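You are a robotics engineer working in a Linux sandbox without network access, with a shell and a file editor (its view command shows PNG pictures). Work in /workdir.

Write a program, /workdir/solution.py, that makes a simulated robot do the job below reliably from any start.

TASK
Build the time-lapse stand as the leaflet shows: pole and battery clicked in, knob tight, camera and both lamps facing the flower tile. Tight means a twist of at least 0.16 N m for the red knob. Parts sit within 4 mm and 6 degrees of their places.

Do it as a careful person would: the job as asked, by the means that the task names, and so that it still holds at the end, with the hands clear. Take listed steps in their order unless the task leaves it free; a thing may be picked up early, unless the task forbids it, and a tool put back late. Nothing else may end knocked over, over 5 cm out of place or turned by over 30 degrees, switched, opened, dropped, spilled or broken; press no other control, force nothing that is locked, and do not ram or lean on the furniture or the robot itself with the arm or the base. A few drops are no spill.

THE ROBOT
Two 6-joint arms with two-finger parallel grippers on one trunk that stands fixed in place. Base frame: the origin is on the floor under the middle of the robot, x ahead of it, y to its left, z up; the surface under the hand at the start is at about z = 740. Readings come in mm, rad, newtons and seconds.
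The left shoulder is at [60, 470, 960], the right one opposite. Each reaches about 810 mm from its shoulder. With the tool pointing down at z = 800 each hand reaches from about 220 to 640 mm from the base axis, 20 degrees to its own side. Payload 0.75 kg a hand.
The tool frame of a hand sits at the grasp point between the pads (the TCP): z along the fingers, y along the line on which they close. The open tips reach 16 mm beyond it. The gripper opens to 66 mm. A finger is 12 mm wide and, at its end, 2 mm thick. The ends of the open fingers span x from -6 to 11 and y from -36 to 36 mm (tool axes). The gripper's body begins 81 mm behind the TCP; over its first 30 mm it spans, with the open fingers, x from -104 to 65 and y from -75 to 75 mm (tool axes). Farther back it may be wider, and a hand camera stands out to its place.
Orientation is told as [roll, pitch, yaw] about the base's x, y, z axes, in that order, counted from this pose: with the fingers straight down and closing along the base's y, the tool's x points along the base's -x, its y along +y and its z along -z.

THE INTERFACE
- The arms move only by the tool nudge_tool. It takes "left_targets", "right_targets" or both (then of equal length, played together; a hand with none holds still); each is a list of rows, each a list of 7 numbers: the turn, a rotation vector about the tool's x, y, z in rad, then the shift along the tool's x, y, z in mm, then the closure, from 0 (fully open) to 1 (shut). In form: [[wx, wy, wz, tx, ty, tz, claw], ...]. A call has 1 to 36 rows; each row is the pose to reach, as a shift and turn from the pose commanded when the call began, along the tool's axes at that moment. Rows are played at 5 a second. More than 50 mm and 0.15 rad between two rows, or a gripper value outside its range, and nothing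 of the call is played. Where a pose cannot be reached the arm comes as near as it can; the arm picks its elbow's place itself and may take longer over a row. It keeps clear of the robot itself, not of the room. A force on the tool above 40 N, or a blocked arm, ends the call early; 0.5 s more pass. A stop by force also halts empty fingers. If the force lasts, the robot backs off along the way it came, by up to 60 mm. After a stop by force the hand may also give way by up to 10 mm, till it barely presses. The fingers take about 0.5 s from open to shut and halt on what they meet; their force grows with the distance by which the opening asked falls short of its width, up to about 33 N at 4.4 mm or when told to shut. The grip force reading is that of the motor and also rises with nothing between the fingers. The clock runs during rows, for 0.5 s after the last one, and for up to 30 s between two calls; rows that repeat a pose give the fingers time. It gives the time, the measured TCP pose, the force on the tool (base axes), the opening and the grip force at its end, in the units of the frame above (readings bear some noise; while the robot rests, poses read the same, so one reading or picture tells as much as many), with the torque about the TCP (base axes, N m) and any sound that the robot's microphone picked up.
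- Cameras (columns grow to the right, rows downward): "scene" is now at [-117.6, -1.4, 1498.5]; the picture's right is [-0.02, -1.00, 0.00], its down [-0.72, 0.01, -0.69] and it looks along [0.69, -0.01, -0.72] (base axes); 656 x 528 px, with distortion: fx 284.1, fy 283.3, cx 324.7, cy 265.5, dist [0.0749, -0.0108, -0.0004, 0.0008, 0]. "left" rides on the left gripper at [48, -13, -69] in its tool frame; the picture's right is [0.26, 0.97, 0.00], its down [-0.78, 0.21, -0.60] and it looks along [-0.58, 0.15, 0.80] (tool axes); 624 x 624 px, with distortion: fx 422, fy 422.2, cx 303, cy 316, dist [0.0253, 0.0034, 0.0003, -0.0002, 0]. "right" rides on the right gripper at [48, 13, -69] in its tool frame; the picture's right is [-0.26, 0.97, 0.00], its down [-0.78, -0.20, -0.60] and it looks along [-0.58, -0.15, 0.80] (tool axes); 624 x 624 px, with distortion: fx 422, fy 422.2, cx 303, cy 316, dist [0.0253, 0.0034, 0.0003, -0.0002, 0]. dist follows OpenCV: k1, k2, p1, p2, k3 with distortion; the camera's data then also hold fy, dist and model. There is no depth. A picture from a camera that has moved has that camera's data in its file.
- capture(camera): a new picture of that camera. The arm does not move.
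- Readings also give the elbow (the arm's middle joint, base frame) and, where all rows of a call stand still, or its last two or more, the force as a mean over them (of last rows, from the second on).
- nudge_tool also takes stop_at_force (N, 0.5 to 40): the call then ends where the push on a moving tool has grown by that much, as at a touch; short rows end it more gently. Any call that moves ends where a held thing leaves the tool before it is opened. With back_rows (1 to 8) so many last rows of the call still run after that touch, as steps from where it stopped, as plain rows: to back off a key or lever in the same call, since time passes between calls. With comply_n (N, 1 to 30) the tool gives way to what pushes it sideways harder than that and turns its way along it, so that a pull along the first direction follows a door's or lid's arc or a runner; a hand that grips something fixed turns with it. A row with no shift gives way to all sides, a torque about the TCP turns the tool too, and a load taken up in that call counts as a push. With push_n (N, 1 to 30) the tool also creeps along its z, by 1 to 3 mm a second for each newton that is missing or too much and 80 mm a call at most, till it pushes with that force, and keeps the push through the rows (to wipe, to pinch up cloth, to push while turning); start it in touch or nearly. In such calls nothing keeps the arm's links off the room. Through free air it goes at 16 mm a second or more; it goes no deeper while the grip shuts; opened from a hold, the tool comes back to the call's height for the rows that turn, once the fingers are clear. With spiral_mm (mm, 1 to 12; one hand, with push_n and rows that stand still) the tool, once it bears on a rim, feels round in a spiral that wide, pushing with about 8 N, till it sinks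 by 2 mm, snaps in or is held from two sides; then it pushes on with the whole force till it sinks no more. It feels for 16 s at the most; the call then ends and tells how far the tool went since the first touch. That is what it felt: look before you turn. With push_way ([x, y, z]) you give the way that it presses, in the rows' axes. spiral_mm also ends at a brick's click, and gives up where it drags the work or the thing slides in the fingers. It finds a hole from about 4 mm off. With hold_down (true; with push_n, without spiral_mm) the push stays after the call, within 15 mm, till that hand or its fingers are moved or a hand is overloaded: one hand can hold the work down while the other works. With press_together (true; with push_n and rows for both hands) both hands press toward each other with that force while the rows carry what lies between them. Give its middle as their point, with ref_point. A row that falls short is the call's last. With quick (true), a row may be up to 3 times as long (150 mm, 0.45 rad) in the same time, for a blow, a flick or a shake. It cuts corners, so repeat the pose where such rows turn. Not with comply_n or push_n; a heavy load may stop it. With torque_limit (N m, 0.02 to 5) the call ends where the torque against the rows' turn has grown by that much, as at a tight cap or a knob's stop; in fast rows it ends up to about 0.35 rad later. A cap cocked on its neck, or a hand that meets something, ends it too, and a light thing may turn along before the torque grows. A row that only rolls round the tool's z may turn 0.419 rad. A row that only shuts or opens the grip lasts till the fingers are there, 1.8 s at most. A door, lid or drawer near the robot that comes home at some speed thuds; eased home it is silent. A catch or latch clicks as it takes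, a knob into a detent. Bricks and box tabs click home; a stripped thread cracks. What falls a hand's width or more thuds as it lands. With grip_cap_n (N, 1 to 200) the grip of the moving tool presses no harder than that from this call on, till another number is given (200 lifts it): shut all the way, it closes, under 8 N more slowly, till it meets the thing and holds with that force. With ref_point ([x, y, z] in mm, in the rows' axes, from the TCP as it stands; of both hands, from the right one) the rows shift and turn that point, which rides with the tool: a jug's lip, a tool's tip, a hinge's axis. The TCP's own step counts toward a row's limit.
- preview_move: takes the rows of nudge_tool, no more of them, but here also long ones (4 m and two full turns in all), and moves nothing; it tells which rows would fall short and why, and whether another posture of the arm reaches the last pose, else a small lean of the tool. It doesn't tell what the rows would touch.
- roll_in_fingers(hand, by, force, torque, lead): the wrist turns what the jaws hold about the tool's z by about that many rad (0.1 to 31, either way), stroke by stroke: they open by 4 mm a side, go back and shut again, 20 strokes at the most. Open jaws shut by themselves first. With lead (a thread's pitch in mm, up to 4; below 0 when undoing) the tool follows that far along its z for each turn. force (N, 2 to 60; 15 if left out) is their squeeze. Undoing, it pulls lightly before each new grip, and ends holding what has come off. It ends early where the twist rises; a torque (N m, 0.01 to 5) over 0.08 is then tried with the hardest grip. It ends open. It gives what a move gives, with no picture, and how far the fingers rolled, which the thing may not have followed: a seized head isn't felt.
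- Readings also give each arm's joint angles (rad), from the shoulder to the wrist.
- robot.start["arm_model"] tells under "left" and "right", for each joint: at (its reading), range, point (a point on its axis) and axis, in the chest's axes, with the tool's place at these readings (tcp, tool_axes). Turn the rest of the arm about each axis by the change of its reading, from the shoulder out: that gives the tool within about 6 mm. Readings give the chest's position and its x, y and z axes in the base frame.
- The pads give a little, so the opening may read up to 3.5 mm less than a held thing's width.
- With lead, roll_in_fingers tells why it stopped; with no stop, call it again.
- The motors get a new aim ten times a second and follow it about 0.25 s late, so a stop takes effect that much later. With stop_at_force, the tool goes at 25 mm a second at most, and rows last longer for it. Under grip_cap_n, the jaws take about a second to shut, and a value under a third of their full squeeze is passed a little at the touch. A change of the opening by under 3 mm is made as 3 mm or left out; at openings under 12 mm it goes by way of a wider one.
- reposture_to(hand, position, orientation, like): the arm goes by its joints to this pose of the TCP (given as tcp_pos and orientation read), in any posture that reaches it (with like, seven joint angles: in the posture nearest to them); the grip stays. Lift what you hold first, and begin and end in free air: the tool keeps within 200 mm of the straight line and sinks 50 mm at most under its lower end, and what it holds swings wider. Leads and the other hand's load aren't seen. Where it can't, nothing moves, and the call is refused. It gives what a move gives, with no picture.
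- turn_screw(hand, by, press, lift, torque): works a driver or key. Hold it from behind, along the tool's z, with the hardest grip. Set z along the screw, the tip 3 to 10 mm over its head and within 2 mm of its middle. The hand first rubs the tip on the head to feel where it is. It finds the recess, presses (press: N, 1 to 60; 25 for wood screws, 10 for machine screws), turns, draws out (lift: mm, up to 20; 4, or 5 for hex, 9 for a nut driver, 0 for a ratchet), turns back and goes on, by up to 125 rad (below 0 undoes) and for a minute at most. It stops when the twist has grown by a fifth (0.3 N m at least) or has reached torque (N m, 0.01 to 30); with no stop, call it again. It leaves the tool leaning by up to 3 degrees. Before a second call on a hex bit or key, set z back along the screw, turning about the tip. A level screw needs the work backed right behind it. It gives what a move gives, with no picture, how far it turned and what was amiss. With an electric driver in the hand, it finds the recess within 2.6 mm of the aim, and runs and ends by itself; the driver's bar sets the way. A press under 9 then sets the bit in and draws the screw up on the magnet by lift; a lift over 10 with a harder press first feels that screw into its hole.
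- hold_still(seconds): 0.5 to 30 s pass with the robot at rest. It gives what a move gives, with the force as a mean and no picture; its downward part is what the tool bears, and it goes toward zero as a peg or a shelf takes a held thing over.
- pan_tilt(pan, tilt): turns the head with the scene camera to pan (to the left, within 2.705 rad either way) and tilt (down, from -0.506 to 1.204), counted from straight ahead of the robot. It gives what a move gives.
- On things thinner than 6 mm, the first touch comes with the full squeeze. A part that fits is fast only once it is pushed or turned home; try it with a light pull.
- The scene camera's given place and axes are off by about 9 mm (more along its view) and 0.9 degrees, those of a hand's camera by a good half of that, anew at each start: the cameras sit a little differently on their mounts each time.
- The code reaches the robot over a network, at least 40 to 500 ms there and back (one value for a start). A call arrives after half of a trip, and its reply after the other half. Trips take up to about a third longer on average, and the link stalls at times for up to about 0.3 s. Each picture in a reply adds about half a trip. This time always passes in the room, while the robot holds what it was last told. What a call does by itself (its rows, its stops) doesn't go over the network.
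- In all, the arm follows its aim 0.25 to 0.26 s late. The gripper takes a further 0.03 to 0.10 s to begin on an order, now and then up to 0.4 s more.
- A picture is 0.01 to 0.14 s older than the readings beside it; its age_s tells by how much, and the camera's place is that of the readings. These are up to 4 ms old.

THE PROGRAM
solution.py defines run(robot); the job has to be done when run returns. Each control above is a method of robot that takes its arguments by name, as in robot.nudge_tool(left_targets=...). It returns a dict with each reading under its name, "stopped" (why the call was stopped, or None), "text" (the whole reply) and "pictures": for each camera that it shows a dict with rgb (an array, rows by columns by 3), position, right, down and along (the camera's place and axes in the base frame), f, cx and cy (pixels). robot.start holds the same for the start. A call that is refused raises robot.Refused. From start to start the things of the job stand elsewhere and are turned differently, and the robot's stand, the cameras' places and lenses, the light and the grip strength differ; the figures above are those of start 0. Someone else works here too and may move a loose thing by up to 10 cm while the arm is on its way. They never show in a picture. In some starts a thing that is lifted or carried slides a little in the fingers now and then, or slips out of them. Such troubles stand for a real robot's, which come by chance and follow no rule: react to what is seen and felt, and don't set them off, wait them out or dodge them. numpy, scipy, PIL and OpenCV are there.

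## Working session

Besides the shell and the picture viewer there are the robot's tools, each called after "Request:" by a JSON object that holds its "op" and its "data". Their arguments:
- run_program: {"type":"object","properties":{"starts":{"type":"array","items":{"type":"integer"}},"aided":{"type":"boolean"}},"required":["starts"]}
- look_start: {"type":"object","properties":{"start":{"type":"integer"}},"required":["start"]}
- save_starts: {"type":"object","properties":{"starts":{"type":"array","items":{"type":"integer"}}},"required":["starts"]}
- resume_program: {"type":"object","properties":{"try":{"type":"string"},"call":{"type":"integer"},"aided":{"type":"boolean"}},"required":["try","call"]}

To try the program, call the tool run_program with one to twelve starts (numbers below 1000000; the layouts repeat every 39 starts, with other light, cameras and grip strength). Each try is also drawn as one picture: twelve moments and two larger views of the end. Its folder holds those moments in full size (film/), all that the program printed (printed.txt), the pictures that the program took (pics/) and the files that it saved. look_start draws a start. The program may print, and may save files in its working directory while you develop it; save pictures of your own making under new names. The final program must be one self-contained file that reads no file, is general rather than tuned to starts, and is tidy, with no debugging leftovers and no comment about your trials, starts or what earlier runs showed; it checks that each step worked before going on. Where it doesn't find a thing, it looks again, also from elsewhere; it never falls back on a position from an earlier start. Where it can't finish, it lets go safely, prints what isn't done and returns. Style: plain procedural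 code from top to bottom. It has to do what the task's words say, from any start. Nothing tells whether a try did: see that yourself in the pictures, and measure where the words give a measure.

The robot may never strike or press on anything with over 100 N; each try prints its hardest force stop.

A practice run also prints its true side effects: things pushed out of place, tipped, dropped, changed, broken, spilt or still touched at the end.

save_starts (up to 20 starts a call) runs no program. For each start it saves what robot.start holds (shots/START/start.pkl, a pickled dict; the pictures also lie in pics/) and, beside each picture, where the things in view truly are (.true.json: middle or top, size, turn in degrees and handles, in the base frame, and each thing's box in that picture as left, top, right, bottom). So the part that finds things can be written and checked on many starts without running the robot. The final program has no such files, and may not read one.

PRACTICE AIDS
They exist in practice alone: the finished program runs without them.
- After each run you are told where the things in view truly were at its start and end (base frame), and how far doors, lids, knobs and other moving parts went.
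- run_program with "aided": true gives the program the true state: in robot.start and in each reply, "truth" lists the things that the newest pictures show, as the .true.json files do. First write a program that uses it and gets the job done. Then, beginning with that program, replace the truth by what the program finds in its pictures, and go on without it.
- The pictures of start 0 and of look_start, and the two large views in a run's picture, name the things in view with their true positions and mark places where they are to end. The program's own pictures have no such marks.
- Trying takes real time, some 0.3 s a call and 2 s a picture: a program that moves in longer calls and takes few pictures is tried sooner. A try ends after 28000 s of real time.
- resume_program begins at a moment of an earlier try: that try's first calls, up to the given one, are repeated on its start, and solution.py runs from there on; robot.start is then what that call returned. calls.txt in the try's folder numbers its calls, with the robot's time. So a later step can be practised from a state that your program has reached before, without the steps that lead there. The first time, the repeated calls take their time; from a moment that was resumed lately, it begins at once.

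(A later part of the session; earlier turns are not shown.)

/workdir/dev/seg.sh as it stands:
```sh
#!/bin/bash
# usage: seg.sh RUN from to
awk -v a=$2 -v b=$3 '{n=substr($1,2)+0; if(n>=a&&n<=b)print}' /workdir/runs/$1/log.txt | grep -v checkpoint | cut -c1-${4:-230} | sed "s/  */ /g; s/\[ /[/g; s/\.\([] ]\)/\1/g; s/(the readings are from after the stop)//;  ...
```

```bash
cd /workdir; cat src/70_planning.py src/72_places.py
```

```text
# ---------------------------------------------------------------- choosing grasps

# Where a thing can be held: the point between the pads, the closing line, the width there,
# how far the finger tips reach past the point, and a cost.
HOLDS = {
    'base': [((0, 65, 39), axis, 36.1, 8, 0) for axis in (X, Y)]
            + [((x, -40, 32), axis, 28.1, 7, 0) for x in (-102, 102) for axis in (X, Y)],
    'battery': [((0, 0, 25), Y, 26, 9, 0), ((0, 0, 18), Y, 26, 9, 0.1), ((0, 0, 18), Z, 36, 9, 0.2),
                ((0, 0, 23), X, 56, 8, 0.7), ((0, 0, 18), X, 56, 8, 0.8), ((0, 0, 28), X, 56, 8, 0.9),
                ((18, 0, 18), Y, 26, 9, 0.6), ((-18, 0, 18), Y, 26, 9, 0.6)],
    'tile': [((0, 0, 12), axis, 56, 5.5, 0.3) for axis in (X, Y)]
            + [(18 * level(a) + 8 * Z, Z, 16, 9, 1) for a in np.arange(4) * np.pi / 2],
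    'lamp': [((0, 0, z), axis, 18, 8, cost) for z, cost in ((38, 0.5), (52, 0.2), (66, 0)) for axis in (X, Y)]
            + [(apply(LAMP_HEAD, -3 * Z), X, 44, 8, 0.4), (apply(LAMP_HEAD, 4 * Z), LAMP_HEAD[:3, 1], 13.7, 9, 0.7)],
    'pole': [((0, 0, z), axis, 26, 9, cost) for z, cost in ((55, 0), (70, 0), (90, 0), (127, 0)) for axis in (X, Y)]
            + [((0, 0, 153), axis, 16, 8, 0.4) for axis in (X, Y)],
    'boom': [((0, 0, 13), X, 32, 9, 0), ((0, -32, 10), X, 22, 7, 1.2), ((0, 0, 22), Y, 32, 4.5, 2)],
    'knob': [((0, 0, 19), level(a + np.pi / 6), 35.3, 8, 0) for a in LOBES[:3]]
            + [((0, 0, 19), level(a), 39, 8, 0.8) for a in LOBES[:3]] + [((0, 0, 12), Z, 24.7, 6, 1.5)],
    'camera': [((0, 0, 28), Y, 40, 8, 0), ((0, 0, 23), Y, 40, 9, 0.1), ((0, 0, 28), X, 56, 8, 0.7),
               ((0, 0, 23), X, 56, 8, 0.8)] + [((x, 0, 23), Z, 26.8, 8, 1) for x in (-20, 20)],
    'weight': [((0, 0, 12), level(a), 38, 8, 0) for a in np.arange(6) * np.pi / 6]
              + [(12 * level(a) + 10 * Z, Z, 20, 6, 1) for a in LOBES],
}
PAD_X, TIP = 4.0, 15.8
LENS = np.array([[48.0, 0, -69]])
STAND_OFF, LIFT = 45.0, 40.0
NEVER = 1e3
GRASPS = {}


def grasps_of(thing):
    """All poses of the tool in a thing's frame at which the hand fits round it, with their widths and costs."""
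    if thing.name not in GRASPS:
        rows = []
        for point, axis, width, bite, cost in HOLDS[thing.name]:
            along = unit(np.cross(axis, Z if abs(axis[2]) < 0.9 else X))
            fingers, balls = finger_shape(width + 2), [hand_balls(arm, width + 2) for arm in job.arms]
            for closing in (axis, -axis):
                frame = shift(point)
                frame[:3, :3] = np.array([along, closing, np.cross(along, closing)]).T
                for G in frame @ turn(Y, np.radians(np.arange(0, 360, 7.5))) @ shift([-PAD_X, 0, bite - TIP]):
                    inside = apply(inv(G), thing.shape.points)
                    if (all((outside(thing.shape, apply(G, b[:, :3])) > b[:, 3]).all() for b in balls)
                            and outside(fingers, inside).min() > 0):
                        rows.append((G, width, cost + 2 * (outside(thing.shape, apply(G, LENS)) < 25).any()))
        GRASPS[thing.name] = Record(poses=np.array([r[0] for r in rows]), widths=np.array([r[1] for r in rows]),
                                    costs=np.array([r[2] for r in rows]))
    return GRASPS[thing.name]


def reach_cost(arm, tools):
    """How awkward tool poses are for the arm, and its joints there."""
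    q, margin = solve(arm, tools)
    cost = (0.06 / np.maximum(margin, 0.01) + 0.8 * (1 - tools[..., 2, 2] ** 2) + 0.15 * q[..., 3] ** 2
            + 6 * np.maximum(1.4 - q[..., 2], 0) ** 2)
    return np.where(margin > 0.02, cost, NEVER), q


def grasp_room(arm, tools, opening, ignore):
    """The room round the hand at each pose; it counts for less the farther it is from the finger tips."""
    balls = hand_balls(arm, opening)
    scale = 1 + np.maximum(10 - balls[:, 2], 0) / 45
    room = (room_left(apply(tools, balls[:, :3]), balls[:, 3], ignore, each=True) / scale).min(-1)
    others = [t for t in job.things if t.pose is not None and t not in ignore]
    edges = np.concatenate([apply(t.pose, t.shape.points) for t in others])
    edges = edges[norm(edges - tools[:, :3, 3].mean(0)) < 120]
    open_ones = np.flatnonzero(room > 0)
    if len(edges) and len(open_ones):
        gaps = outside(finger_shape(opening), apply(inv(tools[open_ones]), edges[:: len(edges) // 400 + 1]))
        room[open_ones] = np.minimum(room[open_ones], gaps.min(-1))
    return room


def room_cost(arm, thing, M, chosen, ignore=()):
    """What it costs, in room and reach on the way in and out, to hold a thing at M with these grasps."""
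    grasps = grasps_of(thing)
    tools, widths = M @ grasps.poses[chosen], grasps.widths[chosen]
    back, above = tools @ shift(-STAND_OFF * Z), shift(LIFT * Z) @ tools
    room = np.full(len(tools), 30.0)
    for width in set(widths):
        for poses, opening in ((tools, gape(width)), (tools, width), (tools @ shift(-20 * Z), gape(width)),
                               (back, OPEN), (above, width)):
            i = np.flatnonzero((widths == width) & (room > 0.8))
            if len(i):
                room[i] = np.minimum(room[i], grasp_room(arm, poses[i], opening, [thing, *ignore]))
    q, margin = solve(arm, np.array([tools, back, above]))
    limbs = room_left(limb_points(arm, q[0], tools), 42.0, [thing])
    good = (room > 0.8) & (limbs > 10) & (margin.min(0) > -0.03) & (np.ptp(q, axis=0).max(-1) < 0.9)
    return np.where(good, 2.5 / (np.maximum(room, 0) + 0.3) + 10 * np.maximum(0.04 - margin.min(0), 0), NEVER)


def gape(width):
    return min(width + 11, OPEN)


def stroke_lobes(arm, M, grasps):
    """For each grasp of the knob at M, by how many lobes one stroke can turn it."""
    tools = M @ turn(Z, -np.arange(13) * np.pi / 12)[:, None] @ grasps.poses
    cost, q = reach_cost(arm, tools)
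    fine = (cost < 4) & (np.abs(np.diff(q, axis=0, prepend=q[:1])).max(-1) < 0.6) & (grasps.poses[:, 2, 2] < -0.4)
    fine &= solve(arm, tools @ shift(-STAND_OFF * Z))[1] > -0.03
    return np.maximum(np.cumprod(fine, 0).sum(0) - 1, 0) // 4 * (grasps.widths == 35.3)


def plan_moves(thing, goals, stops=(), ignore=()):
    """The cheapest way of bringing a thing to one of the goal places, by way of up to three of the stops.

    Gives its cost and its moves, each an arm, a grasp and a place. For a thing that lies far away, the hand may lean
    outwards and let it roll into the grip.
    """
    outwards = min(((middle(thing) - arm.shoulder) * [1, 1, 0] for arm in job.arms), key=norm)
    can_roll = thing.seat is None and (thing.name not in ('pole', 'lamp') or tilt(thing.pose) > 1)
    plans = []
    for angle in (0, 0.15, 0.3, 0.45) if can_roll and norm(outwards) > 570 else [0]:
        rolled = twist(np.r_[angle * np.cross(unit(outwards), Z), 0, 0, 0], middle(thing)) @ thing.pose
        cost, moves = cheapest_moves(thing, rolled, goals, stops, ignore)
        for move in moves[:1]:
            move.lean = inv(thing.pose) @ rolled
        plans.append((cost + 12 * angle, moves))
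    return min(plans, key=lambda plan: plan[0])


def cheapest_moves(thing, start, goals, stops, ignore):
    """Searches over places, arms and grasps. The room at a place is only examined once a plan would use it."""
    grasps = grasps_of(thing)
    places = [Record(pose=start, holder=None, cost=0.0), *goals, *stops]
    poses, risks = np.array([p.pose for p in places]), np.array([p.cost for p in places])
    count, sockets = len(grasps.poses), np.array([p.holder is not None for p in places])
    costs = np.full((len(places), 2, count), NEVER, np.float32)
    p, g = np.nonzero(poses[:, 2, :3] @ grasps.poses[:, :3, 2].T < -0.35)
    for a, arm in enumerate(job.arms):
        near = norm(poses[p, :3, 3] - arm.shoulder) < 850
        tools = poses[p[near]] @ grasps.poses[g[near]]
        blind = 4 * np.maximum(tools[:, 2, :3] @ arm.mount[:3, 2] + 0.55, 0)
        costs[p[near], a, g[near]] = reach_cost(arm, tools)[0] + blind * sockets[p[near]]
    for i, goal in enumerate(goals, 1):
        for a, arm in enumerate(job.arms):
            if goal.holder is not None and thing.name == 'pole':
                costs[i, a] += 0.015 * grasps.poses[:, 2, 3]
            if goal.holder is not None and thing.name == 'knob':
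                costs[i, a] += np.array([NEVER, 3, 0.3, 0])[stroke_lobes(arm, goal.pose, grasps)]
    costs[sockets] += 10 * (grasps.widths < 15)
    costs[0] += np.array([penalty(thing, arm, grasps) for arm in job.arms])
    examined = set()
    flat, each = costs.reshape(len(places), -1), np.tile(grasps.costs, 2) + 2 + 0.6 * thing.moves
    for _ in range(400):
        arrive, steps = np.r_[0, [NEVER] * (len(places) - 1)], []
        for _ in range(4 if len(stops) else 1):
            lifted = arrive[:, None] + flat
            source = lifted.argmin(0)
            lowered = lifted.min(0) + each + flat
            arrive = lowered.min(1) + risks
            arrive[0] = NEVER
            steps.append((arrive.copy(), lowered.argmin(1), source))
            arrive[1:1 + len(goals)] = NEVER
        total, last, end = min((s[0][1 + i], k, 1 + i) for k, s in enumerate(steps) for i in range(len(goals)))
        if total >= NEVER:
            break
        moves, doubtful = [], set()
        for _, grasp, source in steps[last::-1]:
            a, g = divmod(grasp[end], count)
            moves.insert(0, Record(arm=job.arms[a], grasp=g, place=places[end]))
            doubtful |= {(end, a), (source[grasp[end]], a)} - examined
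            end = source[grasp[end]]
        if not doubtful:
            return total, moves
        for i, a in doubtful:
            chosen = np.flatnonzero(costs[i, a] < NEVER)
            costs[i, a, chosen] += room_cost(job.arms[a], thing, poses[i], chosen, ignore)
        examined |= doubtful
    return NEVER, []


def penalty(thing, arm, grasps):
    """What is added to grasps like those that have failed on this thing."""
    extra = np.zeros(len(grasps.poses))
    for failed_arm, failed in thing.failures:
        alike = np.abs(grasps.poses[:, :3, 1] @ grasps.poses[failed, :3, 1]) > 0.9
        alike &= norm(grasps.poses[:, :3, 3] - grasps.poses[failed, :3, 3]) < 8
        same = (failed_arm is arm) & (grasps.poses[:, :3, 0] @ grasps.poses[failed, :3, 0] > 0.9)
        extra += alike * (0.7 + 0.5 * same)
    return extra


# ---------------------------------------------------------------- places

HALVES, QUARTERS = turn(Z, np.arange(2) * np.pi), turn(Z, np.arange(4) * np.pi / 2)
# Where each part belongs: what holds it, its poses there, and how deep it slides in.
SEATS = {
    'battery': ('base', shift([78, 65, 20]) @ HALVES, 12),
    'tile': ('base', shift([0, -40, 20]) @ QUARTERS, 4),
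    'lamp': ('base', [shift([102 * s, -40, 20]) @ turn(Z, -s * np.pi / 2) for s in (1, -1)], 18),
    'pole': ('base', shift([0, 65, 20]) @ QUARTERS, 26),
    'boom': ('base', [shift([0, 65, 160])], 23.5),
    'knob': ('boom', shift(24 * Z) @ turn(Z, LOBES), 10),
    'camera': ('boom', shift([0, -105, -5.7]) @ HALVES, 7.7),
    'weight': ('boom', shift([0, 52, 9.7]) @ turn(Z, np.arange(12) * np.pi / 6), 28),
}
CATCHES = ('battery', 'pole')
# The ways of lying in which a part may be put down in between.
STEADY = {'battery': [EYE, turn(X, np.pi / 2), turn(X, -np.pi / 2)], 'tile': [EYE, turn(X, np.pi / 2)],
          'lamp': RESTS['lamp'][1:], 'pole': list(turn(X, np.pi / 2) @ QUARTERS), 'boom': [EYE],
          'knob': [EYE, turn(X, np.pi), turn(X, np.pi / 2)], 'weight': [EYE],
          'camera': [EYE, turn(X, np.pi), turn(X, np.pi / 2), turn(X, -np.pi / 2)]}


def socket_place(holder, local, depth, cost=0.0):
    return Record(pose=holder.pose @ local, holder=holder, local=local, depth=depth, cost=cost)


def vacant(place, thing):
    return all(t is thing or t.pose is None or norm(t.pose[:3, 3] - place.pose[:3, 3]) > 9 for t in job.things)


def seats_of(thing):
    """A part's places. The lamp socket far from the left arm is filled first, so that the near one can be a stop."""
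    holder, poses, depth = SEATS[thing.name]
    places = [socket_place(named(holder), local, depth) for local in poses]
    if thing.name != 'lamp':
        return places
    places.sort(key=lambda p: norm(p.pose[:3, 3] - job.arms[0].shoulder))
    return [p for p in places if vacant(p, thing)][-1:]


def seat_at(thing):
    """The place of its own in which a thing seems to be, or None."""
    for place in seats_of(thing):
        miss = untwist(inv(place.pose) @ thing.pose)
        if norm(miss[3:5]) < 6 and abs(miss[5]) < 6 + 8 * (thing.name == 'knob') and norm(miss[:3]) < 0.55:
            return place
    return None


def floor_plan(solids, edge=True):
    """For each cell over the table, its distance from these solids, each given with its pose, and from the edge."""
    image = np.ones(CELLS, np.uint8)
    image[:, :edge * int((job.edge - CORNER[0]) / CELL)] = 0
    for solid, M in solids:
        cells = (apply(M, solid.rings.reshape(-1, 3)) - CORNER)[:, :2] / CELL
        cv2.fillConvexPoly(image, cv2.convexHull(cells.round().astype(np.int32)), 0)
    return np.broadcast_to(CELL * cv2.distanceTransform(image, cv2.DIST_L2, 3), (len(LEVELS), *CELLS))


def solids_of(things, plates=True):
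    return [(solid, t.pose) for t in things if t.pose is not None
            for solid in t.shape.solids[int(not plates and 'board' in t.name):]]


def free_places(thing, count, avoid=(), ways=()):
    """Places on the table and the boards where a thing can lie clear of the others and of the solids to avoid."""
    gaps = floor_plan(solids_of([t for t in job.things if t is not thing and t.seat is None], False) + list(avoid))
    places, shape, ways = [], thing.shape, ways or STEADY[thing.name]
    points = np.r_[some(shape.points, 60), some(shape.corners, 16)]
    for _ in range(20 * count):
        spot = job.random.uniform([job.edge + 25, -480, 0], [600, 480, 0]) * [1, job.random.choice([0.4, 1]), 1]
        spot[1] += job.centre / 2
        spot[2] = surface_height(spot[None])[0]
        way = ways[job.random.integers(len(ways))]
        M = shift(spot) @ turn(Z, job.random.uniform(0, 2 * np.pi)) @ resting(shape, way)
        P = apply(M, points)
        gap = look_up(gaps, P).min()
        if gap > 9 and (surface_height(P + 6 * unit((P - spot) * [1, 1, 0])) == spot[2]).all():
            places.append(Record(pose=M, holder=None, cost=20 / gap))
        if len(places) == count:
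            break
    return places


def stops_of(thing):
    """Places where a thing may be put down to be taken anew."""
    places = free_places(thing, 240)
    if thing.name == 'lamp':
        base, board = named('base'), named('lamp board')
        sockets = [(base, [102 * s, -40, 20], 18) for s in (1, -1)]
        sockets += [(board, [50, y, 6], 14) for y in (70, -10) if board.pose is not None]
        upright = [socket_place(holder, shift(p) @ R, depth, 2.0) for holder, p, depth in sockets for R in QUARTERS]
        places += [p for p in upright if vacant(p, None)]
    return places
```

```bash
cd /workdir; cat src/80_handling.py
```

```text
# ---------------------------------------------------------------- picking up and putting down

def between_pads(grip, grasp):
    """The nearest pose in the tool's frame at which a thing has its faces flat on the pads."""
    return twist(untwist(grip @ grasp) * [0, 1, 0, 1, 0, 1]) @ inv(grasp)


def measure_grip(arm, view):
    """Measures how the held thing sits in the fingers, where it may have slid. Tells whether it was found there."""
    shape, shapes, start = arm.held.shape, blockers(view, job.things), between_pads(arm.grip, arm.grasp)
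    fixed = changed(view, pose=arm.mount, pivot=arm.mount[:3, 3], slack=1e-9 * np.eye(6))

    def refine(M):
        return fit(shape, M, [fixed], [0.003, 0.06, 0.003, 2, 0.25, 2], shapes=shapes)

    best = refine(start)
    P, along = sharp_edges(shape, inv(arm.mount) @ start, view, shapes)
    if best.score < 0.8 and len(P):
        steps = np.arange(-15, 15.1, 1.5)
        slips = twist(grid([0], np.arange(-0.42, 0.43, 0.035), [0], steps, [0], steps)) @ start
        match = edge_match(view, P, along, inv(arm.mount) @ slips)
        for result in map(refine, slips[np.argsort(-match)[[0, 3, 12]]]):
            best = result if result.score > best.score + 0.04 else best
    trace('grip', arm.held.name, round(best.score, 2), int(best.amount), untwist(best.pose @ inv(arm.grip)))
    if best.score > 0.5 and best.amount > 15:
        arm.grip, arm.held.pose = best.pose, tool_pose(arm) @ best.pose
        return True
    return False


def close_on(arm, thing, index, lean=EYE):
    """Closes the fingers on a thing, after a last look at it. Gives its pose in the tool's frame."""
    grasps = grasps_of(thing)
    G, width = grasps.poses[index], grasps.widths[index]
    travel(arm, solve(arm, thing.pose @ lean @ G @ shift(-STAND_OFF * Z))[0])
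    result = remeasure(thing, [snapshot(arm)], (0.04, 2.0))
    if result is None:
        trace('last fit', job.last_fit)
        raise Trouble('the %s is not where it was' % thing.name)
    seen = result.parts[0].pose @ lean
    trace('seen', thing.name, round(result.score, 2), int(result.amount), untwist(seen @ inv(thing.pose), middle(thing)))
    place_at(thing, result.pose)
    M, P, extra = seen @ G, apply(inv(G), thing.shape.points), 15 * norm(rotvec(lean))
    short = min(TIP + 5 - P[np.abs(P[:, 0] - PAD_X) < 12, 2].min(initial=5), STAND_OFF - 8)
    arm.claw = 1 - gape(width + extra) / OPEN
    settle(arm, M @ shift(-short * Z), 1.5, 3.0, -8 * M[:3, 2], 4)
    miss = settle(arm, M, 1.3, 1.8, -8 * M[:3, 2], 3)
    if norm(miss[3:]) > 6:
        raise Trouble('the fingers do not get round the %s' % thing.name)
    grip = inv(tool_pose(arm)) @ seen
    set_opening(arm, 0)
    trace('closed', arm.name, width, arm.opening, miss)
    if not -4.5 < arm.opening - width < 2.5 + extra:
        raise Trouble('the fingers did not close on the %s' % thing.name)
    return between_pads(grip, G)


def holding(arm):
    if arm.held is None:
        raise Trouble('a part slipped out of the %s hand' % arm.name)
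    return arm.held


def take(arm, thing, index, lean):
    arm.grip = close_on(arm, thing, index, lean)
    arm.held, arm.grasp, thing.seat = thing, grasps_of(thing).poses[index], None
    glide(arm, shift(LIFT * Z) @ arm.goal, step=6.0)
    holding(arm)
    measure_grip(arm, snapshot(arm))


def let_go(arm):
    """Opens the fingers and draws the hand back, leaning it outwards if the arm is too short for that."""
    arm.held = None
    set_opening(arm, gape(arm.opening + 1))
    back = arm.goal @ shift(-STAND_OFF * Z)
    axis = unit(np.cross(back[:3, 2], back[:3, 3] - arm.shoulder))
    leant = twist(np.outer(np.arange(0, 0.4, 0.02), np.r_[axis, 0, 0, 0]), back[:3, 3]) @ back
    glide(arm, leant[np.minimum(solve(arm, leant)[1], -0.05).argmax()], step=8.0)
    set_opening(arm, OPEN)


def grasp_index(arm):
    return norm(grasps_of(arm.held).poses - arm.grasp).sum(1).argmin()


def tool_for(arm, M):
    """The tool's pose that brings the held thing to M."""
    return M @ inv(arm.grip)


def put_down(arm, place):
    travel(arm, solve(arm, tool_for(arm, shift(30 * Z) @ place.pose))[0])
    holding(arm)
    measure_grip(arm, snapshot(arm))
    settle(arm, tool_for(arm, shift(7 * Z) @ place.pose), 3.0, 3.0, 6 * Z, 2)
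    push_down(arm, 2, 1.2)
    relax(arm, afresh=True)
    thing = holding(arm)
    trace('put down', thing.name, untwist(thing.pose @ inv(place.pose), middle(thing)))
    let_go(arm)
    thing.moves += 1
    thing.pose = shift((middle(thing) - apply(place.pose, thing.shape.middle)) * [1, 1, 0]) @ place.pose


def sight_holder(holder, view):
    """The pose of what is to hold a part, as this view shows it; or None."""
    root = root_of(holder)
    result = remeasure(root, [view])
    if result is not None and result.score > 0.75:
        place_at(root, result.pose)
    if holder is not root:
        was, fits = holder.pose, []
        for swing in (0, -0.04, 0.04):
            holder.pose = was @ turn(Z, swing)
            fits.append(measure(holder, [view], (0.02, 1.5)))
        holder.pose, result = was, max(filter(None, fits), key=lambda f: f.score, default=None)
    trace('holder', holder.name, result and (round(result.score, 2), int(result.amount), untwist(result.parts[0].pose @ inv(holder.pose), middle(holder))))
    return result.parts[0].pose if result is not None and result.amount > 20 else None


def hover(arm, rim):
    """Brings the held thing to rest just over the pose at which it meets the rim of its place."""
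    low = tool_for(arm, shift(5 * Z) @ rim)
    high = run_up(arm, low, 11 * Z)
    for _ in range(6):
        glide(arm, high, between(high, low, 3)[1], learn=0.6)
        glide(arm, low, learn=0.5)
        miss = miss_at(arm, low, arm.grip[:3, 3])
        if norm(miss[3:5]) < 1.2:
            break
    trace('hover', _, miss)


def sight_rim(arm, place, attempt):
    """Holds the thing over its place and measures both. Gives the pose at which it would meet the rim, or None."""
    holder, rim = place.holder, shift(place.depth * Z) @ place.local
    above = tool_for(arm, shift(25 * Z) @ holder.pose @ rim)
    if attempt and norm(above[:3, 3] - arm.goal[:3, 3]) < 70:
        glide(arm, shift((above - arm.goal)[2, 3] * Z) @ arm.goal, above, step=8.0)
    else:
        travel(arm, solve(arm, above)[0])
    thing, view = holding(arm), snapshot(arm)
    if not measure_grip(arm, view) and attempt % 2:
        raise Trouble('the %s is not seen in the fingers' % thing.name)
    seen = sight_holder(holder, view)
    if seen is None:
        seen = sight_holder(holder, look(arm, apply(holder.pose, place.local[:3, 3]), 260))
        if seen is None:
            park(arm)
            inspect(root_of(holder))
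            return None
        travel(arm, solve(arm, tool_for(arm, shift(25 * Z) @ seen @ rim))[0])
    return seen @ rim


def insert(arm, place):
    """Slides the held thing into its place, and presses it home if it has a catch. It is still held afterwards.

    Each touch on the rim makes that spot less likely to be the opening, and tells how the hand drifts on its way down.
    """
    thing, caught = arm.held, arm.held.name in CATCHES
    enough = 3.2 if caught and place.depth < 15 else min(0.8 * place.depth, 8)
    spots = grid(np.arange(-4, 4.1, 0.5), np.arange(-4, 4.1, 0.5), [0])
    odds, drift = np.exp(-0.5 * (norm(spots) / 1.6) ** 2), np.zeros(3)
    for attempt in range(16):
        holding(arm)
        rim = sight_rim(arm, place, attempt)
        if rim is None:
            continue
        aim = spots[odds.argmax()]
        hover(arm, shift(aim - drift) @ rim)
        push_down(arm, 2, 1.5 + place.depth / 16)
        landed = (holding(arm).pose - rim)[:3, 3]
        trace('sunk', {}, round(-landed[2], 1), np.r_[untwist(thing.pose @ inv(rim))[:3], landed], arm.force, aim, drift)
        drift += 0.5 * np.clip(landed - aim, -3, 3) * [1, 1, 0]
        if thing.name == 'knob':
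            relax(arm, afresh=True)
            if norm(landed[:2]) < 1.8 or attempt > 3:
                return start_thread(arm)
            continue
        odds *= 1 - 0.8 * np.exp(-0.5 * norm((spots - landed)[:, :2]) ** 2)
        for options in ({'spiral_mm': 3}, {}):
            if (rim - holding(arm).pose)[2, 3] < enough and (attempt % 3 == 0 or landed[2] < -4):
                push_down(arm, 2, 0.4 if options else 1.5 + place.depth / 16, **options)
                trace('sunk', options, round((rim - thing.pose)[2, 3], 1), untwist(inv(rim) @ thing.pose), arm.force)
        relax(arm, afresh=True)
        if not thing.clicked:
            if (rim - holding(arm).pose)[2, 3] < enough:
                continue
            measure_grip(arm, snapshot(arm))
            trace('in?', untwist(inv(rim) @ thing.pose))
            if (rim - thing.pose)[2, 3] < enough - 2 or tilt(thing.pose) > 0.12:
                continue
        press(arm, thing, rim[2, 3] - place.depth + 1.5)
        trace('pressed', thing.name, thing.clicked, place.depth - rim[2, 3] + holding(arm).pose[2, 3])
        if thing.clicked or (rim - holding(arm).pose)[2, 3] > place.depth - 4:
            return
    raise Trouble('the %s would not go into its place' % thing.name)


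def press(arm, thing, height=0.0):
    """Presses a gripped thing down till it is this low. One with a catch is pressed, then rocked, till it clicks."""
    M, caught = tool_pose(arm), thing.name in CATCHES
    loads = [[-force * Z] * 2 for force in ((6, 12, 18, 24, 29, 33) if caught else (2, 5, 9))]
    loads += [[side * level(angle) - 33 * Z for angle in LOBES.repeat(2)] for side in (3, 6) if caught]
    for forces in loads:
        if thing.clicked or arm.opening < 5 or (not caught and thing.pose[2, 3] < height):
            break
        q = solve(arm, shift((tool_pose(arm) - M)[2, 3] * Z) @ M)[0]
        stopped = play(arm, [bent_by(arm, q, force) for force in forces], 5.0)
        trace('press', forces[-1], arm.force, job.reading[arm.name + '_moment'], untwist(tool_pose(arm) @ inv(M), arm.goal[:3, 3]))
        if stopped:
            break
    relax(arm)


def sits_in(thing, place, views):
    """Whether the thing has clicked in or one of these views shows it in its place. If so, it is noted as built in."""
    local = place.local
    across, angle = (4.5, 0.09) if thing.name == 'boom' else (2.5, 0.055)
    seen = thing.clicked
    for view in views:
        holder = sight_holder(place.holder, view)
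        if holder is not None and not seen:
            was, thing.pose = thing.pose, holder @ local
            result, thing.pose = measure(thing, [view], (0.04, 2.0)), was
            trace('sits?', thing.name, job.last_fit)
            if result is not None:
                miss = untwist(inv(holder @ local) @ result.parts[0].pose)
                trace('sits', thing.name, round(result.score, 2), int(result.amount), miss)
                turned = norm(miss[:2] if thing.name == 'weight' else miss[:3])
                seen = norm(miss[3:5]) < across and abs(miss[5]) < 3.3 and turned < angle
        if seen:
            thing.seat, thing.pose = place.holder, place.holder.pose @ local
            return True
    return False


def make_move(thing, move):
    """Takes a thing and puts it down or in. Tells whether it is then seen to sit in a socket."""
    arm, place = move.arm, move.place
    take(arm, thing, move.grasp, move.lean)
    if place.holder is None:
        put_down(arm, place)
        return False
    insert(arm, place)
    let_go(arm)
    if thing.name == 'knob':
        thing.seat = place.holder
        return True
    return sits_in(thing, place, [snapshot(arm)])


def drop_off(arm):
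    """After a failure: puts down what the hand holds, or opens it, and brings it into free air."""
    relax(arm, afresh=True)
    if arm.held is None or arm.held.clicked:
        if free_at(arm, arm.q[None])[0] < 15:
            let_go(arm)
        return
    thing = arm.held
    if free_at(arm, arm.q[None])[0] < 15:
        glide(arm, shift(LIFT * Z) @ arm.goal, step=6.0)
    for ways in (STEADY[thing.name], [EYE]):
        places = free_places(holding(arm), 500, ways=ways)
        tools = tool_for(arm, np.array([p.pose for p in places]))
        costs = reach_cost(arm, tools)[0] + norm(tools[:, :3, 3] - arm.goal[:3, 3]) / 200 + [p.cost for p in places]
        costs += NEVER * (tools[:, 2, 2] > -0.35)
        for i in np.argsort(costs)[:60]:
            held_there = tools[i] @ inv(arm.grasp)
            if costs[i] + room_cost(arm, thing, held_there, np.array([grasp_index(arm)]))[0] < NEVER:
                return put_down(arm, places[i])
    raise Trouble('there is no place to put the %s down' % thing.name)
```

```bash
cd /workdir; cat src/87_screwing.py src/90_steps.py src/95_main.py
```

```text
# ---------------------------------------------------------------- screwing the knob down

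TIGHT, KNOB_GRIP = 0.3, 18


def stroke(arm, knob, lobes, push, rows=12):
    """Turns the gripped knob clockwise by so many lobes. Gives the angle at which it resisted, or None."""
    M = tool_pose(arm) @ arm.grip
    M = shift(M[:3, 3]) @ turn(Z, heading(M))
    way = tool_for(arm, M @ turn(Z, -np.linspace(0, lobes * np.pi / 3, abs(lobes) * rows + 1)[1:]))
    stopped = play(arm, [bent_by(arm, q, -push * Z) for q in solve(arm, way)[0]], torque_limit=TIGHT)
    turned = heading(inv(tool_pose(arm) @ arm.grip) @ M)
    trace('stroke', lobes, np.degrees(turned), (tool_pose(arm) @ arm.grip - M)[:3, 3], arm.force, job.reading[arm.name + '_moment'], arm.opening)
    knob.pose = M @ turn(Z, -turned)
    relax(arm)
    return abs(turned) if stopped and 'torque' in stopped else None


def best_stroke(knob):
    """The arm and grasp that turn the knob farthest with the most upright hand, and by how many lobes."""
    grasps, options = grasps_of(knob), []
    for arm in job.arms:
        lobes = stroke_lobes(arm, knob.pose, grasps)
        chosen, room = np.flatnonzero(lobes), np.zeros(len(lobes))
        costs = 10 * (1 + grasps.poses[:, 2, 2]) + penalty(knob, arm, grasps)
        for k in range(4):
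            chosen = chosen[(lobes[chosen] >= k) & (room[chosen] < NEVER)]
            if len(chosen):
                room[chosen] += room_cost(arm, knob, knob.pose @ turn(Z, -k * np.pi / 3), chosen)
            options += [(costs[g] + 6 / k + room[g] / (k + 1), arm, g, k) for g in chosen if k and room[g] < NEVER]
    if not options:
        raise Trouble('no hand can turn the knob')
    return min(options, key=lambda option: option[0])[1:]


def start_thread(arm):
    """Gives the held knob, which stands on its stud, a first turn."""
    knob = holding(arm)
    lobes = stroke_lobes(arm, knob.pose, grasps_of(knob))[grasp_index(arm)]
    arm.held = None
    stroke(arm, knob, max(lobes, 1), 2.0)


def knob_offset(knob):
    """Where the knob is from its place on the boom."""
    return (inv(named('boom').pose) @ knob.pose)[:3, 3] - SEATS['knob'][1][0][:3, 3]


def screw_down(knob):
    """Turns the knob, stroke by stroke, till it lies on the boom and twice resists at once."""
    resisted, first = 0, knob_offset(knob)
    try:
        for _ in range(60):
            arm, grasp, lobes = best_stroke(knob)
            set_opening(arm, OPEN, grip_cap_n=KNOB_GRIP)
            try:
                arm.grip = close_on(arm, knob, grasp)
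            except Trouble:
                knob.failures.append((arm, grasp))
                raise
            height = knob_offset(knob)[2]
            trace('turn', _, arm.name, np.degrees(np.pi - tilt(arm.goal)), knob_offset(knob))
            angle = stroke(arm, knob, 1, 0, 24) if resisted else stroke(arm, knob, lobes, 2 * (height > 6))
            if angle is not None and height > 5:
                stroke(arm, knob, -1, 0)
                angle = None
            let_go(arm)
            resisted = 0 if angle is None else resisted + 1 if angle < 0.35 else 1
            if resisted == 2:
                return
            if norm((knob_offset(knob) - first)[:2]) > 5:
                raise Trouble('the stand has shifted')
        raise Trouble('the knob does not get tight')
    finally:
        for arm in job.arms:
            send(arm, arm.command[None], grip_cap_n=200)


# ---------------------------------------------------------------- the leaflet's steps

ORDER = ['battery', 'tile', 'lamp', 'pole', 'boom', 'knob', 'camera', 'weight']


def loose_parts():
    return [t for t in job.things if t.name in PARTS and t.pose is not None and t.seat is None and not t.done]


def aside(thing, avoid):
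    """The cost and the moves of putting a thing down somewhere clear of these solids."""
    return plan_moves(thing, free_places(thing, 120, avoid))


def set_aside(thing, avoid):
    inspect(thing)
    moves = aside(thing, avoid)[1]
    if not moves:
        raise Trouble('the %s cannot be moved aside' % thing.name)
    make_move(thing, moves[0])


def next_move(thing):
    """The next thing to move, and how: the thing itself, or a part that is in its way."""
    goals = seats_of(thing)
    for _ in range(3):
        stops = stops_of(thing)
        cost, moves = plan_moves(thing, goals, stops)
        if moves:
            break
    best = (cost, thing, moves)
    trace('plan', thing, cost, moves)
    if cost > 7 + 3.5 * len(moves):
        margin = [(box(0, 0, 130, 130, 0, 1, NONE)[0], shift(p)) for p in (middle(thing), goals[0].pose[:3, 3])]
        for other in loose_parts():
            distance = min(norm(middle(other) - M[:3, 3]) for _, M in margin)
            if other is not thing and distance < 110 + norm(other.shape.half):
                clearing, moves = aside(other, margin)
                cost = clearing + min(plan_moves(thing, goals, stops, [other])[0], 60 + distance / 5)
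                trace('  or move', other, cost, moves)
                best = min(best, (cost, other, moves), key=lambda option: option[0])
    if best[0] >= NEVER:
        raise Trouble('no hand can bring the %s to its place' % thing.name)
    return best[1], best[2][0]


def report(trouble):
    print('A step failed and is made good: %s.' % trouble)
    trace('TROUBLE', trouble)


def recover():
    """After a failure: empties both hands and brings them into free air."""
    for arm in job.arms:
        for _ in range(4):
            try:
                drop_off(arm)
                break
            except Trouble as trouble:
                report(trouble)
        if arm.held is not None:
            push_down(arm, 2, 5)
            relax(arm, afresh=True)
            let_go(arm)


def check_lights(battery, views):
    for _ in range(4):
        if lights_side(battery, views):
            break
        views.append(look(free_arm(middle(battery)), middle(battery), 200, views, 0.6))
    trace('lights', _, battery)


def click_home(thing):
    """Takes a part that sits in its socket anew, with other grasps, and presses it till it clicks."""
    place = seat_at(thing)
    for _ in range(3):
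        for move in [] if thing.clicked else plan_moves(thing, [place])[1]:
            thing.failures.append((move.arm, move.grasp))
            close_on(move.arm, thing, move.grasp)
            press(move.arm, thing)
            let_go(move.arm)
            thing.pose = place.holder.pose @ place.local
    if not thing.clicked:
        print('The %s sits in its socket, but no click was heard.' % thing.name)


def in_place(thing):
    """Looks at a part and tells whether it sits in its place. A knob that is up on the stud is never pulled off."""
    if thing.name == 'knob' and thing.seat is not None:
        inspect(root_of(thing))
        thing.seat = None
    views = inspect(thing)
    if thing.name == 'knob':
        thing.seat = named('boom') if thing.pose[2, 3] > TABLE + 150 else None
        return thing.seat is not None
    if thing.name == 'battery' and not thing.clicked:
        check_lights(thing, views)
    place = seat_at(thing)
    return place is not None and sits_in(thing, place, views)


def build_in(thing):
    """Brings a part to its place, in as many moves as that takes."""
    job.catch = thing if thing.name in CATCHES else None
    for _ in range(20):
        trace('CHECKPOINT')
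        moved = move = None
        try:
            if not in_place(thing):
                moved, move = next_move(thing)
                if moved is not thing:
                    inspect(moved)
                if not make_move(moved, move) or seat_at(thing) is None:
                    continue
            move = None
            if thing.name == 'knob':
                screw_down(thing)
            if thing.name in CATCHES:
                click_home(thing)
            thing.done = True
            return
        except Trouble as trouble:
            report(trouble)
            if move is not None:
                moved.failures.append((move.arm, move.grasp))
            recover()
    raise Trouble('the %s is not in its place' % thing.name)


def line_up(camera):
    """Swings the boom, within its play on the pole, till the camera is straight over the tile."""
    base, boom = named('base'), named('boom')
    for _ in range(4):
        trace('CHECKPOINT')
        views = look_round(free_arm(middle(camera)), middle(camera), 270, 2, lowest=1.1)
        pairs = [(sight_holder(base, view), remeasure(camera, [view])) for view in views]
        offsets = [(inv(M) @ result.parts[0].pose)[0, 3] for M, result in pairs if M is not None and result is not None]
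        trace('line up', np.array(offsets))
        if not offsets:
            continue
        if abs(np.mean(offsets)) < 2:
            return
        straight = base.pose @ SEATS['boom'][1][0]
        place_at(boom, straight @ turn(Z, np.mean(offsets) / 105))
        for move in plan_moves(camera, [Record(pose=camera.pose, holder=None, cost=0.0)])[1]:
            close_on(move.arm, camera, move.grasp)
            glide(move.arm, straight @ inv(boom.pose) @ move.arm.goal, step=2.0)
            relax(move.arm)
            let_go(move.arm)
        camera.pose = seat_at(camera).pose
        place_at(boom, straight)


def assemble():
    """Takes the leaflet's steps in their order."""
    base = named('base')
    for name in ORDER:
        while waiting := [t for t in job.things if t.name == name and not t.done]:
            if not named('pole').done:
                bring_near(base)
            if len(waiting) > 1 and all(t.pose is not None for t in waiting):
                waiting.sort(key=lambda t: plan_moves(t, seats_of(t), stops_of(t))[0])
            build_in(waiting[0])
            trace('DONE', waiting[0])
            if name == 'pole':
                base.shape, waiting[0].pose, waiting[0].seat = SHAPES['base with pole'], None, None
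    try:
        line_up(named('camera'))
    except Trouble as trouble:
        report(trouble)
        recover()


def check_stand():
    """Looks once more at every part that only rests in its place. One that is not there counts as not done."""
    views = []
    for thing in job.things:
        if thing.done and thing.name in ('tile', 'lamp', 'camera', 'weight'):
            place, own = seat_at(thing), []
            while place is None or not sits_in(thing, place, own[-1:] or best_views(thing, thing.pose, views, 2)):
                if place is None or len(own) == 4:
                    trace('NOT SEEN AT THE END', thing)
                    thing.done, thing.seat = False, None
                    break
                own.append(look(free_arm(middle(thing)), middle(thing), 260, own, 0.7))
            views += own


def run(robot):
    job.robot, job.reading, job.random, job.things = robot, robot.start, np.random.default_rng(0), []
    job.floor, job.back, job.centre, job.width, job.catch = 925, 610, 0, 590, None
    job.arms = [make_arm('left', 1), make_arm('right', -1)]
    finish(survey)


def finish(survey):
    try:
        survey()
        for _ in range(2):
            assemble()
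            check_stand()
            if all(t.done for t in job.things if t.name in PARTS):
                break
    except Exception as trouble:
        trace('CRASH', __import__('traceback').format_exc())
        print('Stopped:', trouble)
        with suppress(Trouble):
            recover()
    for arm in job.arms:
        try:
            park(arm)
        except Trouble as trouble:
            print('Not drawn back:', trouble)
    missing = [t.name for t in job.things if t.name in PARTS and not t.done]
    print('Not done: ' + ', '.join(missing) if missing else 'The stand is built.')
```

```bash
cd /workdir; dev/seg.sh runs/060_start58 218 245 200; echo ------; dev/seg.sh runs/060_start56 378 440 200
```

```text
------awk: fatal: cannot open file `/workdir/runs/runs/060_start58/log.txt' for reading: No such file or directory
awk: fatal: cannot open file `/workdir/runs/runs/060_start56/log.txt' for reading: No such file or directory
```

```bash
cd /workdir; grep -E "plan|or move|TROUBLE|DONE|walk|drag|put down" runs/060_start60/log.txt | cut -c1-220 | head -80
```

```text
[70] drag [-5.7 -2.   0. ] [-9.5 -7.5  0. ] 0.85 [17.6 -5.  -7.4] 35.9
[71] drag [-7.6 -3.5  0. ] [-12.8 -12.4   0. ] 1.31 [18.  -3.7 -9.4] 36.2
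[72] drag [-10.1  -6.    0. ] [ 1.6 -2.9  0. ] 2.26 [11.9  1.8 -6. ] 36.2
[73] drag [-9.8 -6.5  0. ] [7.3 2.8 0. ] 2.42 [14.7 -1.8 -7.7] 36.1
[87] drag [-5.7  2.   0. ] [-8.2 -5.8  0. ] 0.21 [ 16.3 -10.4  -6.2] 36.0
[88] drag [-7.3  0.8  0. ] [-10.9  -8.5   0. ] 0.12 [16.2 -5.9 -5.5] 36.0
[89] drag [-9.5 -0.8  0. ] [-10.7  -8.1  -0. ] -0.35 [18.8 -4.5 -3.7] 36.0
[90] drag [-11.6  -2.5   0. ] [-5.9 -7.5 -0. ] -0.2 [15.3  0.  -1.9] 35.9
[107] plan battery [415. 344. 756.] yaw 105 tilt 90 1000.0 []
[107]   or move boom [ 400. -173.  763.] yaw -94 tilt 1 93.22 r w32 z19 0>0 to [ 484. -458.]
[107]   or move pole [477. 345. 831.] yaw -93 tilt 0 84.27 l w26 z134 52>37 to [617. 357.]
[107]   or move lamp [472. 294. 754.] yaw 74 tilt 82 83.82 l w18 z60 36>36 to [624. 463.]
[107]   or move lamp [384. 205. 751.] yaw -109 tilt 79 92.99 l w18 z71 3>6 to [323. 476.]
[107]   or move weight [324. 389. 756.] yaw 160 tilt 2 1080.15 []
[111] TROUBLE no free way for the left arm
[128] plan battery [415. 345. 755.] yaw 105 tilt 92 1000.0 []
[128]   or move boom [ 400. -173.  763.] yaw -94 tilt 1 93.23 r w32 z19 0>0 to [ 556. -449.]
[128]   or move pole [477. 345. 831.] yaw -93 tilt 0 84.76 l w26 z133 67>22 to [539. -35.]
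[128]   or move lamp [472. 293. 753.] yaw 74 tilt 82 84.34 l w18 z60 36>36 to [618. 293.]
[128]   or move lamp [384. 204. 751.] yaw -109 tilt 78 92.87 l w18 z63 4>0 to [543. 441.]
[128]   or move weight [324. 389. 756.] yaw 160 tilt 2 1080.01 []
[147] put down lamp [-0.3 -0.3 -0.3  1.  -0.  -2.6]
[160] TROUBLE no free way for the left arm
[170] plan battery [414. 345. 755.] yaw 105 tilt 91 1000.0 []
[170]   or move boom [ 400. -173.  763.] yaw -94 tilt 1 93.23 r w32 z19 0>0 to [ 543. -439.]
[170]   or move pole [477. 345. 831.] yaw -93 tilt 0 84.6 l w26 z134 52>37 to [524.  21.]
[170]   or move lamp [384. 204. 751.] yaw -109 tilt 79 92.76 l w18 z63 3>0 to [519. 463.]
[170]   or move weight [324. 388. 755.] yaw 160 tilt 1 1079.89 []
[188] put down pole [-0.   0.1 -0.1  1.2  0.3  0.5]
[195] plan battery [414. 345. 756.] yaw 105 tilt 91 1000.0 []
[195]   or move boom [ 400. -173.  764.] yaw -94 tilt 1 93.12 r w32 z19 0>0 to [ 533. -474.]
[195]   or move pole [518. 108. 753.] yaw -130 tilt 90 103.53 l w16 z157 7>7 to [650. 553.]
[195]   or move lamp [384. 204. 751.] yaw -109 tilt 78 92.87 l w18 z63 4>0 to [467. 540.]
[195]   or move weight [324. 388. 755.] yaw 160 tilt 0 1079.94 []
[212] put down lamp [ 0.1  0.5  0.1 -3.9  0.6 -2.4]
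[219] plan battery [415. 345. 756.] yaw 105 tilt 91 1000.0 []
[219]   or move boom [ 400. -173.  764.] yaw -94 tilt 1 93.16 r w32 z19 0>0 to [ 544. -418.]
[219]   or move pole [518. 107. 752.] yaw 137 tilt 91 103.74 l w16 z157 8>7 to [556. -11.]
[219]   or move lamp [495. 495. 749.] yaw 34 tilt 83 98.37 l w18 z64 7>6 to [297. 445.]
[219]   or move weight [324. 388. 755.] yaw 160 tilt 0 1079.98 []
[238] put down boom [ 0.1  0.3 -0.2 -1.9 -1.1 -2.1]
[249] plan battery [414. 345. 756.] yaw 105 tilt 91 1000.0 []
[249]   or move pole [518. 107. 752.] yaw 137 tilt 91 104.0 l w16 z157 8>7 to [237. 378.]
[249]   or move weight [324. 388. 755.] yaw 161 tilt 1 1079.88 []
[266] put down pole [-0.2  0.6 -0.1 -4.  -1.3  2.9]
[275] plan battery [414. 344. 756.] yaw 105 tilt 90 1000.0 []
[275]   or move pole [258. 460. 753.] yaw -152 tilt 90 104.78 l w16 z151 14>14 to [501.  32.]
[275]   or move weight [324. 388. 755.] yaw 161 tilt 1 1079.91 []
[294] put down pole [ 0.4  0.6 -0.2 -3.2  3.3 -3.6]
[303] plan battery [414. 346. 756.] yaw 105 tilt 90 1000.0 []
[303]   or move pole [512. 121. 753.] yaw -144 tilt 90 105.99 l w16 z151 14>14 to [583. -15.]
[303]   or move lamp [496. 495. 748.] yaw 34 tilt 82 98.2 l w18 z71 7>6 to [398. 503.]
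[303]   or move weight [324. 388. 755.] yaw 161 tilt 0 1079.84 []
[323] put down lamp [-0.1  0.7  0.2 -3.7 -1.1 -1.9]
[334] plan battery [413. 344. 756.] yaw 105 tilt 91 1000.0 []
[334]   or move pole [512. 121. 753.] yaw -144 tilt 90 105.52 l w16 z158 14>14 to [543. -10.]
[334]   or move lamp [448. 493. 750.] yaw 81 tilt 82 95.35 l w18 z70 0>0 to [486. 464.]
[334]   or move weight [324. 388. 755.] yaw 161 tilt 0 1079.92 []
[351] put down lamp [-0.   0.   0.1 -1.  -0.6 -2.6]
[358] plan battery [414. 345. 756.] yaw 105 tilt 92 1000.0 []
[358]   or move pole [512. 121. 753.] yaw -144 tilt 90 105.43 l w16 z157 7>7 to [257. 446.]
[358]   or move weight [324. 388. 755.] yaw 162 tilt 0 85.42 l w38 z19 0>0 to [356. 496.]
[376] put down weight [-0.   0.5 -0.2 -2.6  1.1  1.2]
[387] plan battery [415. 345. 756.] yaw 105 tilt 91 14.07 l w56 z27 1>0 to [265. 456.]; l w56 z36 44>44 to [381. -25.]S
[387]   or move pole [512. 121. 753.] yaw -144 tilt 90 19.51 l w16 z157 7>7 to [532.   5.]
[401] put down battery [-0.   0.5  0.  -2.4 -0.6  3.4]
[408] plan battery [283. 457. 751.] yaw -81 tilt 87 7.66 l w56 z36 42>44 to [381. -25.]S
[431] DONE battery [379. -27. 777.] yaw -91 tilt 0
[436] plan tile [ 281. -245.  752.] yaw -85 tilt 0 4.67 r w56 z21 7>7 to [276.  52.]S
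[624] TROUBLE the tile would not go into its place
[635] put down tile [-0.4  0.6 -0.2 -1.3 -3.  -1.2]
[642] plan tile [ 322. -209.  752.] yaw -26 tilt 0 5.24 r w56 z21 7>7 to [276.  52.]S
[663] DONE tile [276.  53. 767.] yaw -91 tilt 0
[667] plan lamp [600. 344. 747.] yaw -158 tilt 82 10.96 l w18 z66 22>60 to [278. 155.]S; l w44 z96 14>15 to [275. -49.]S
[696] plan lamp [270. 154. 813.] yaw -91 tilt 0 4.29 l w44 z96 14>15 to [274. -50.]S
[719] DONE lamp [275. -42. 814.] yaw 179 tilt 0
[723] plan lamp [530. 495. 747.] yaw 126 tilt 82 6.68 l w18 z65 14>67 to [277. 155.]S
[747] DONE lamp [278. 147. 814.] yaw -1 tilt 0
[751] plan pole [514. 123. 751.] yaw 174 tilt 90 10.08 l w16 z152 22>67 to [381.  50.]S
[779] DONE pole [381.  51. 847.] yaw 179 tilt 0
```

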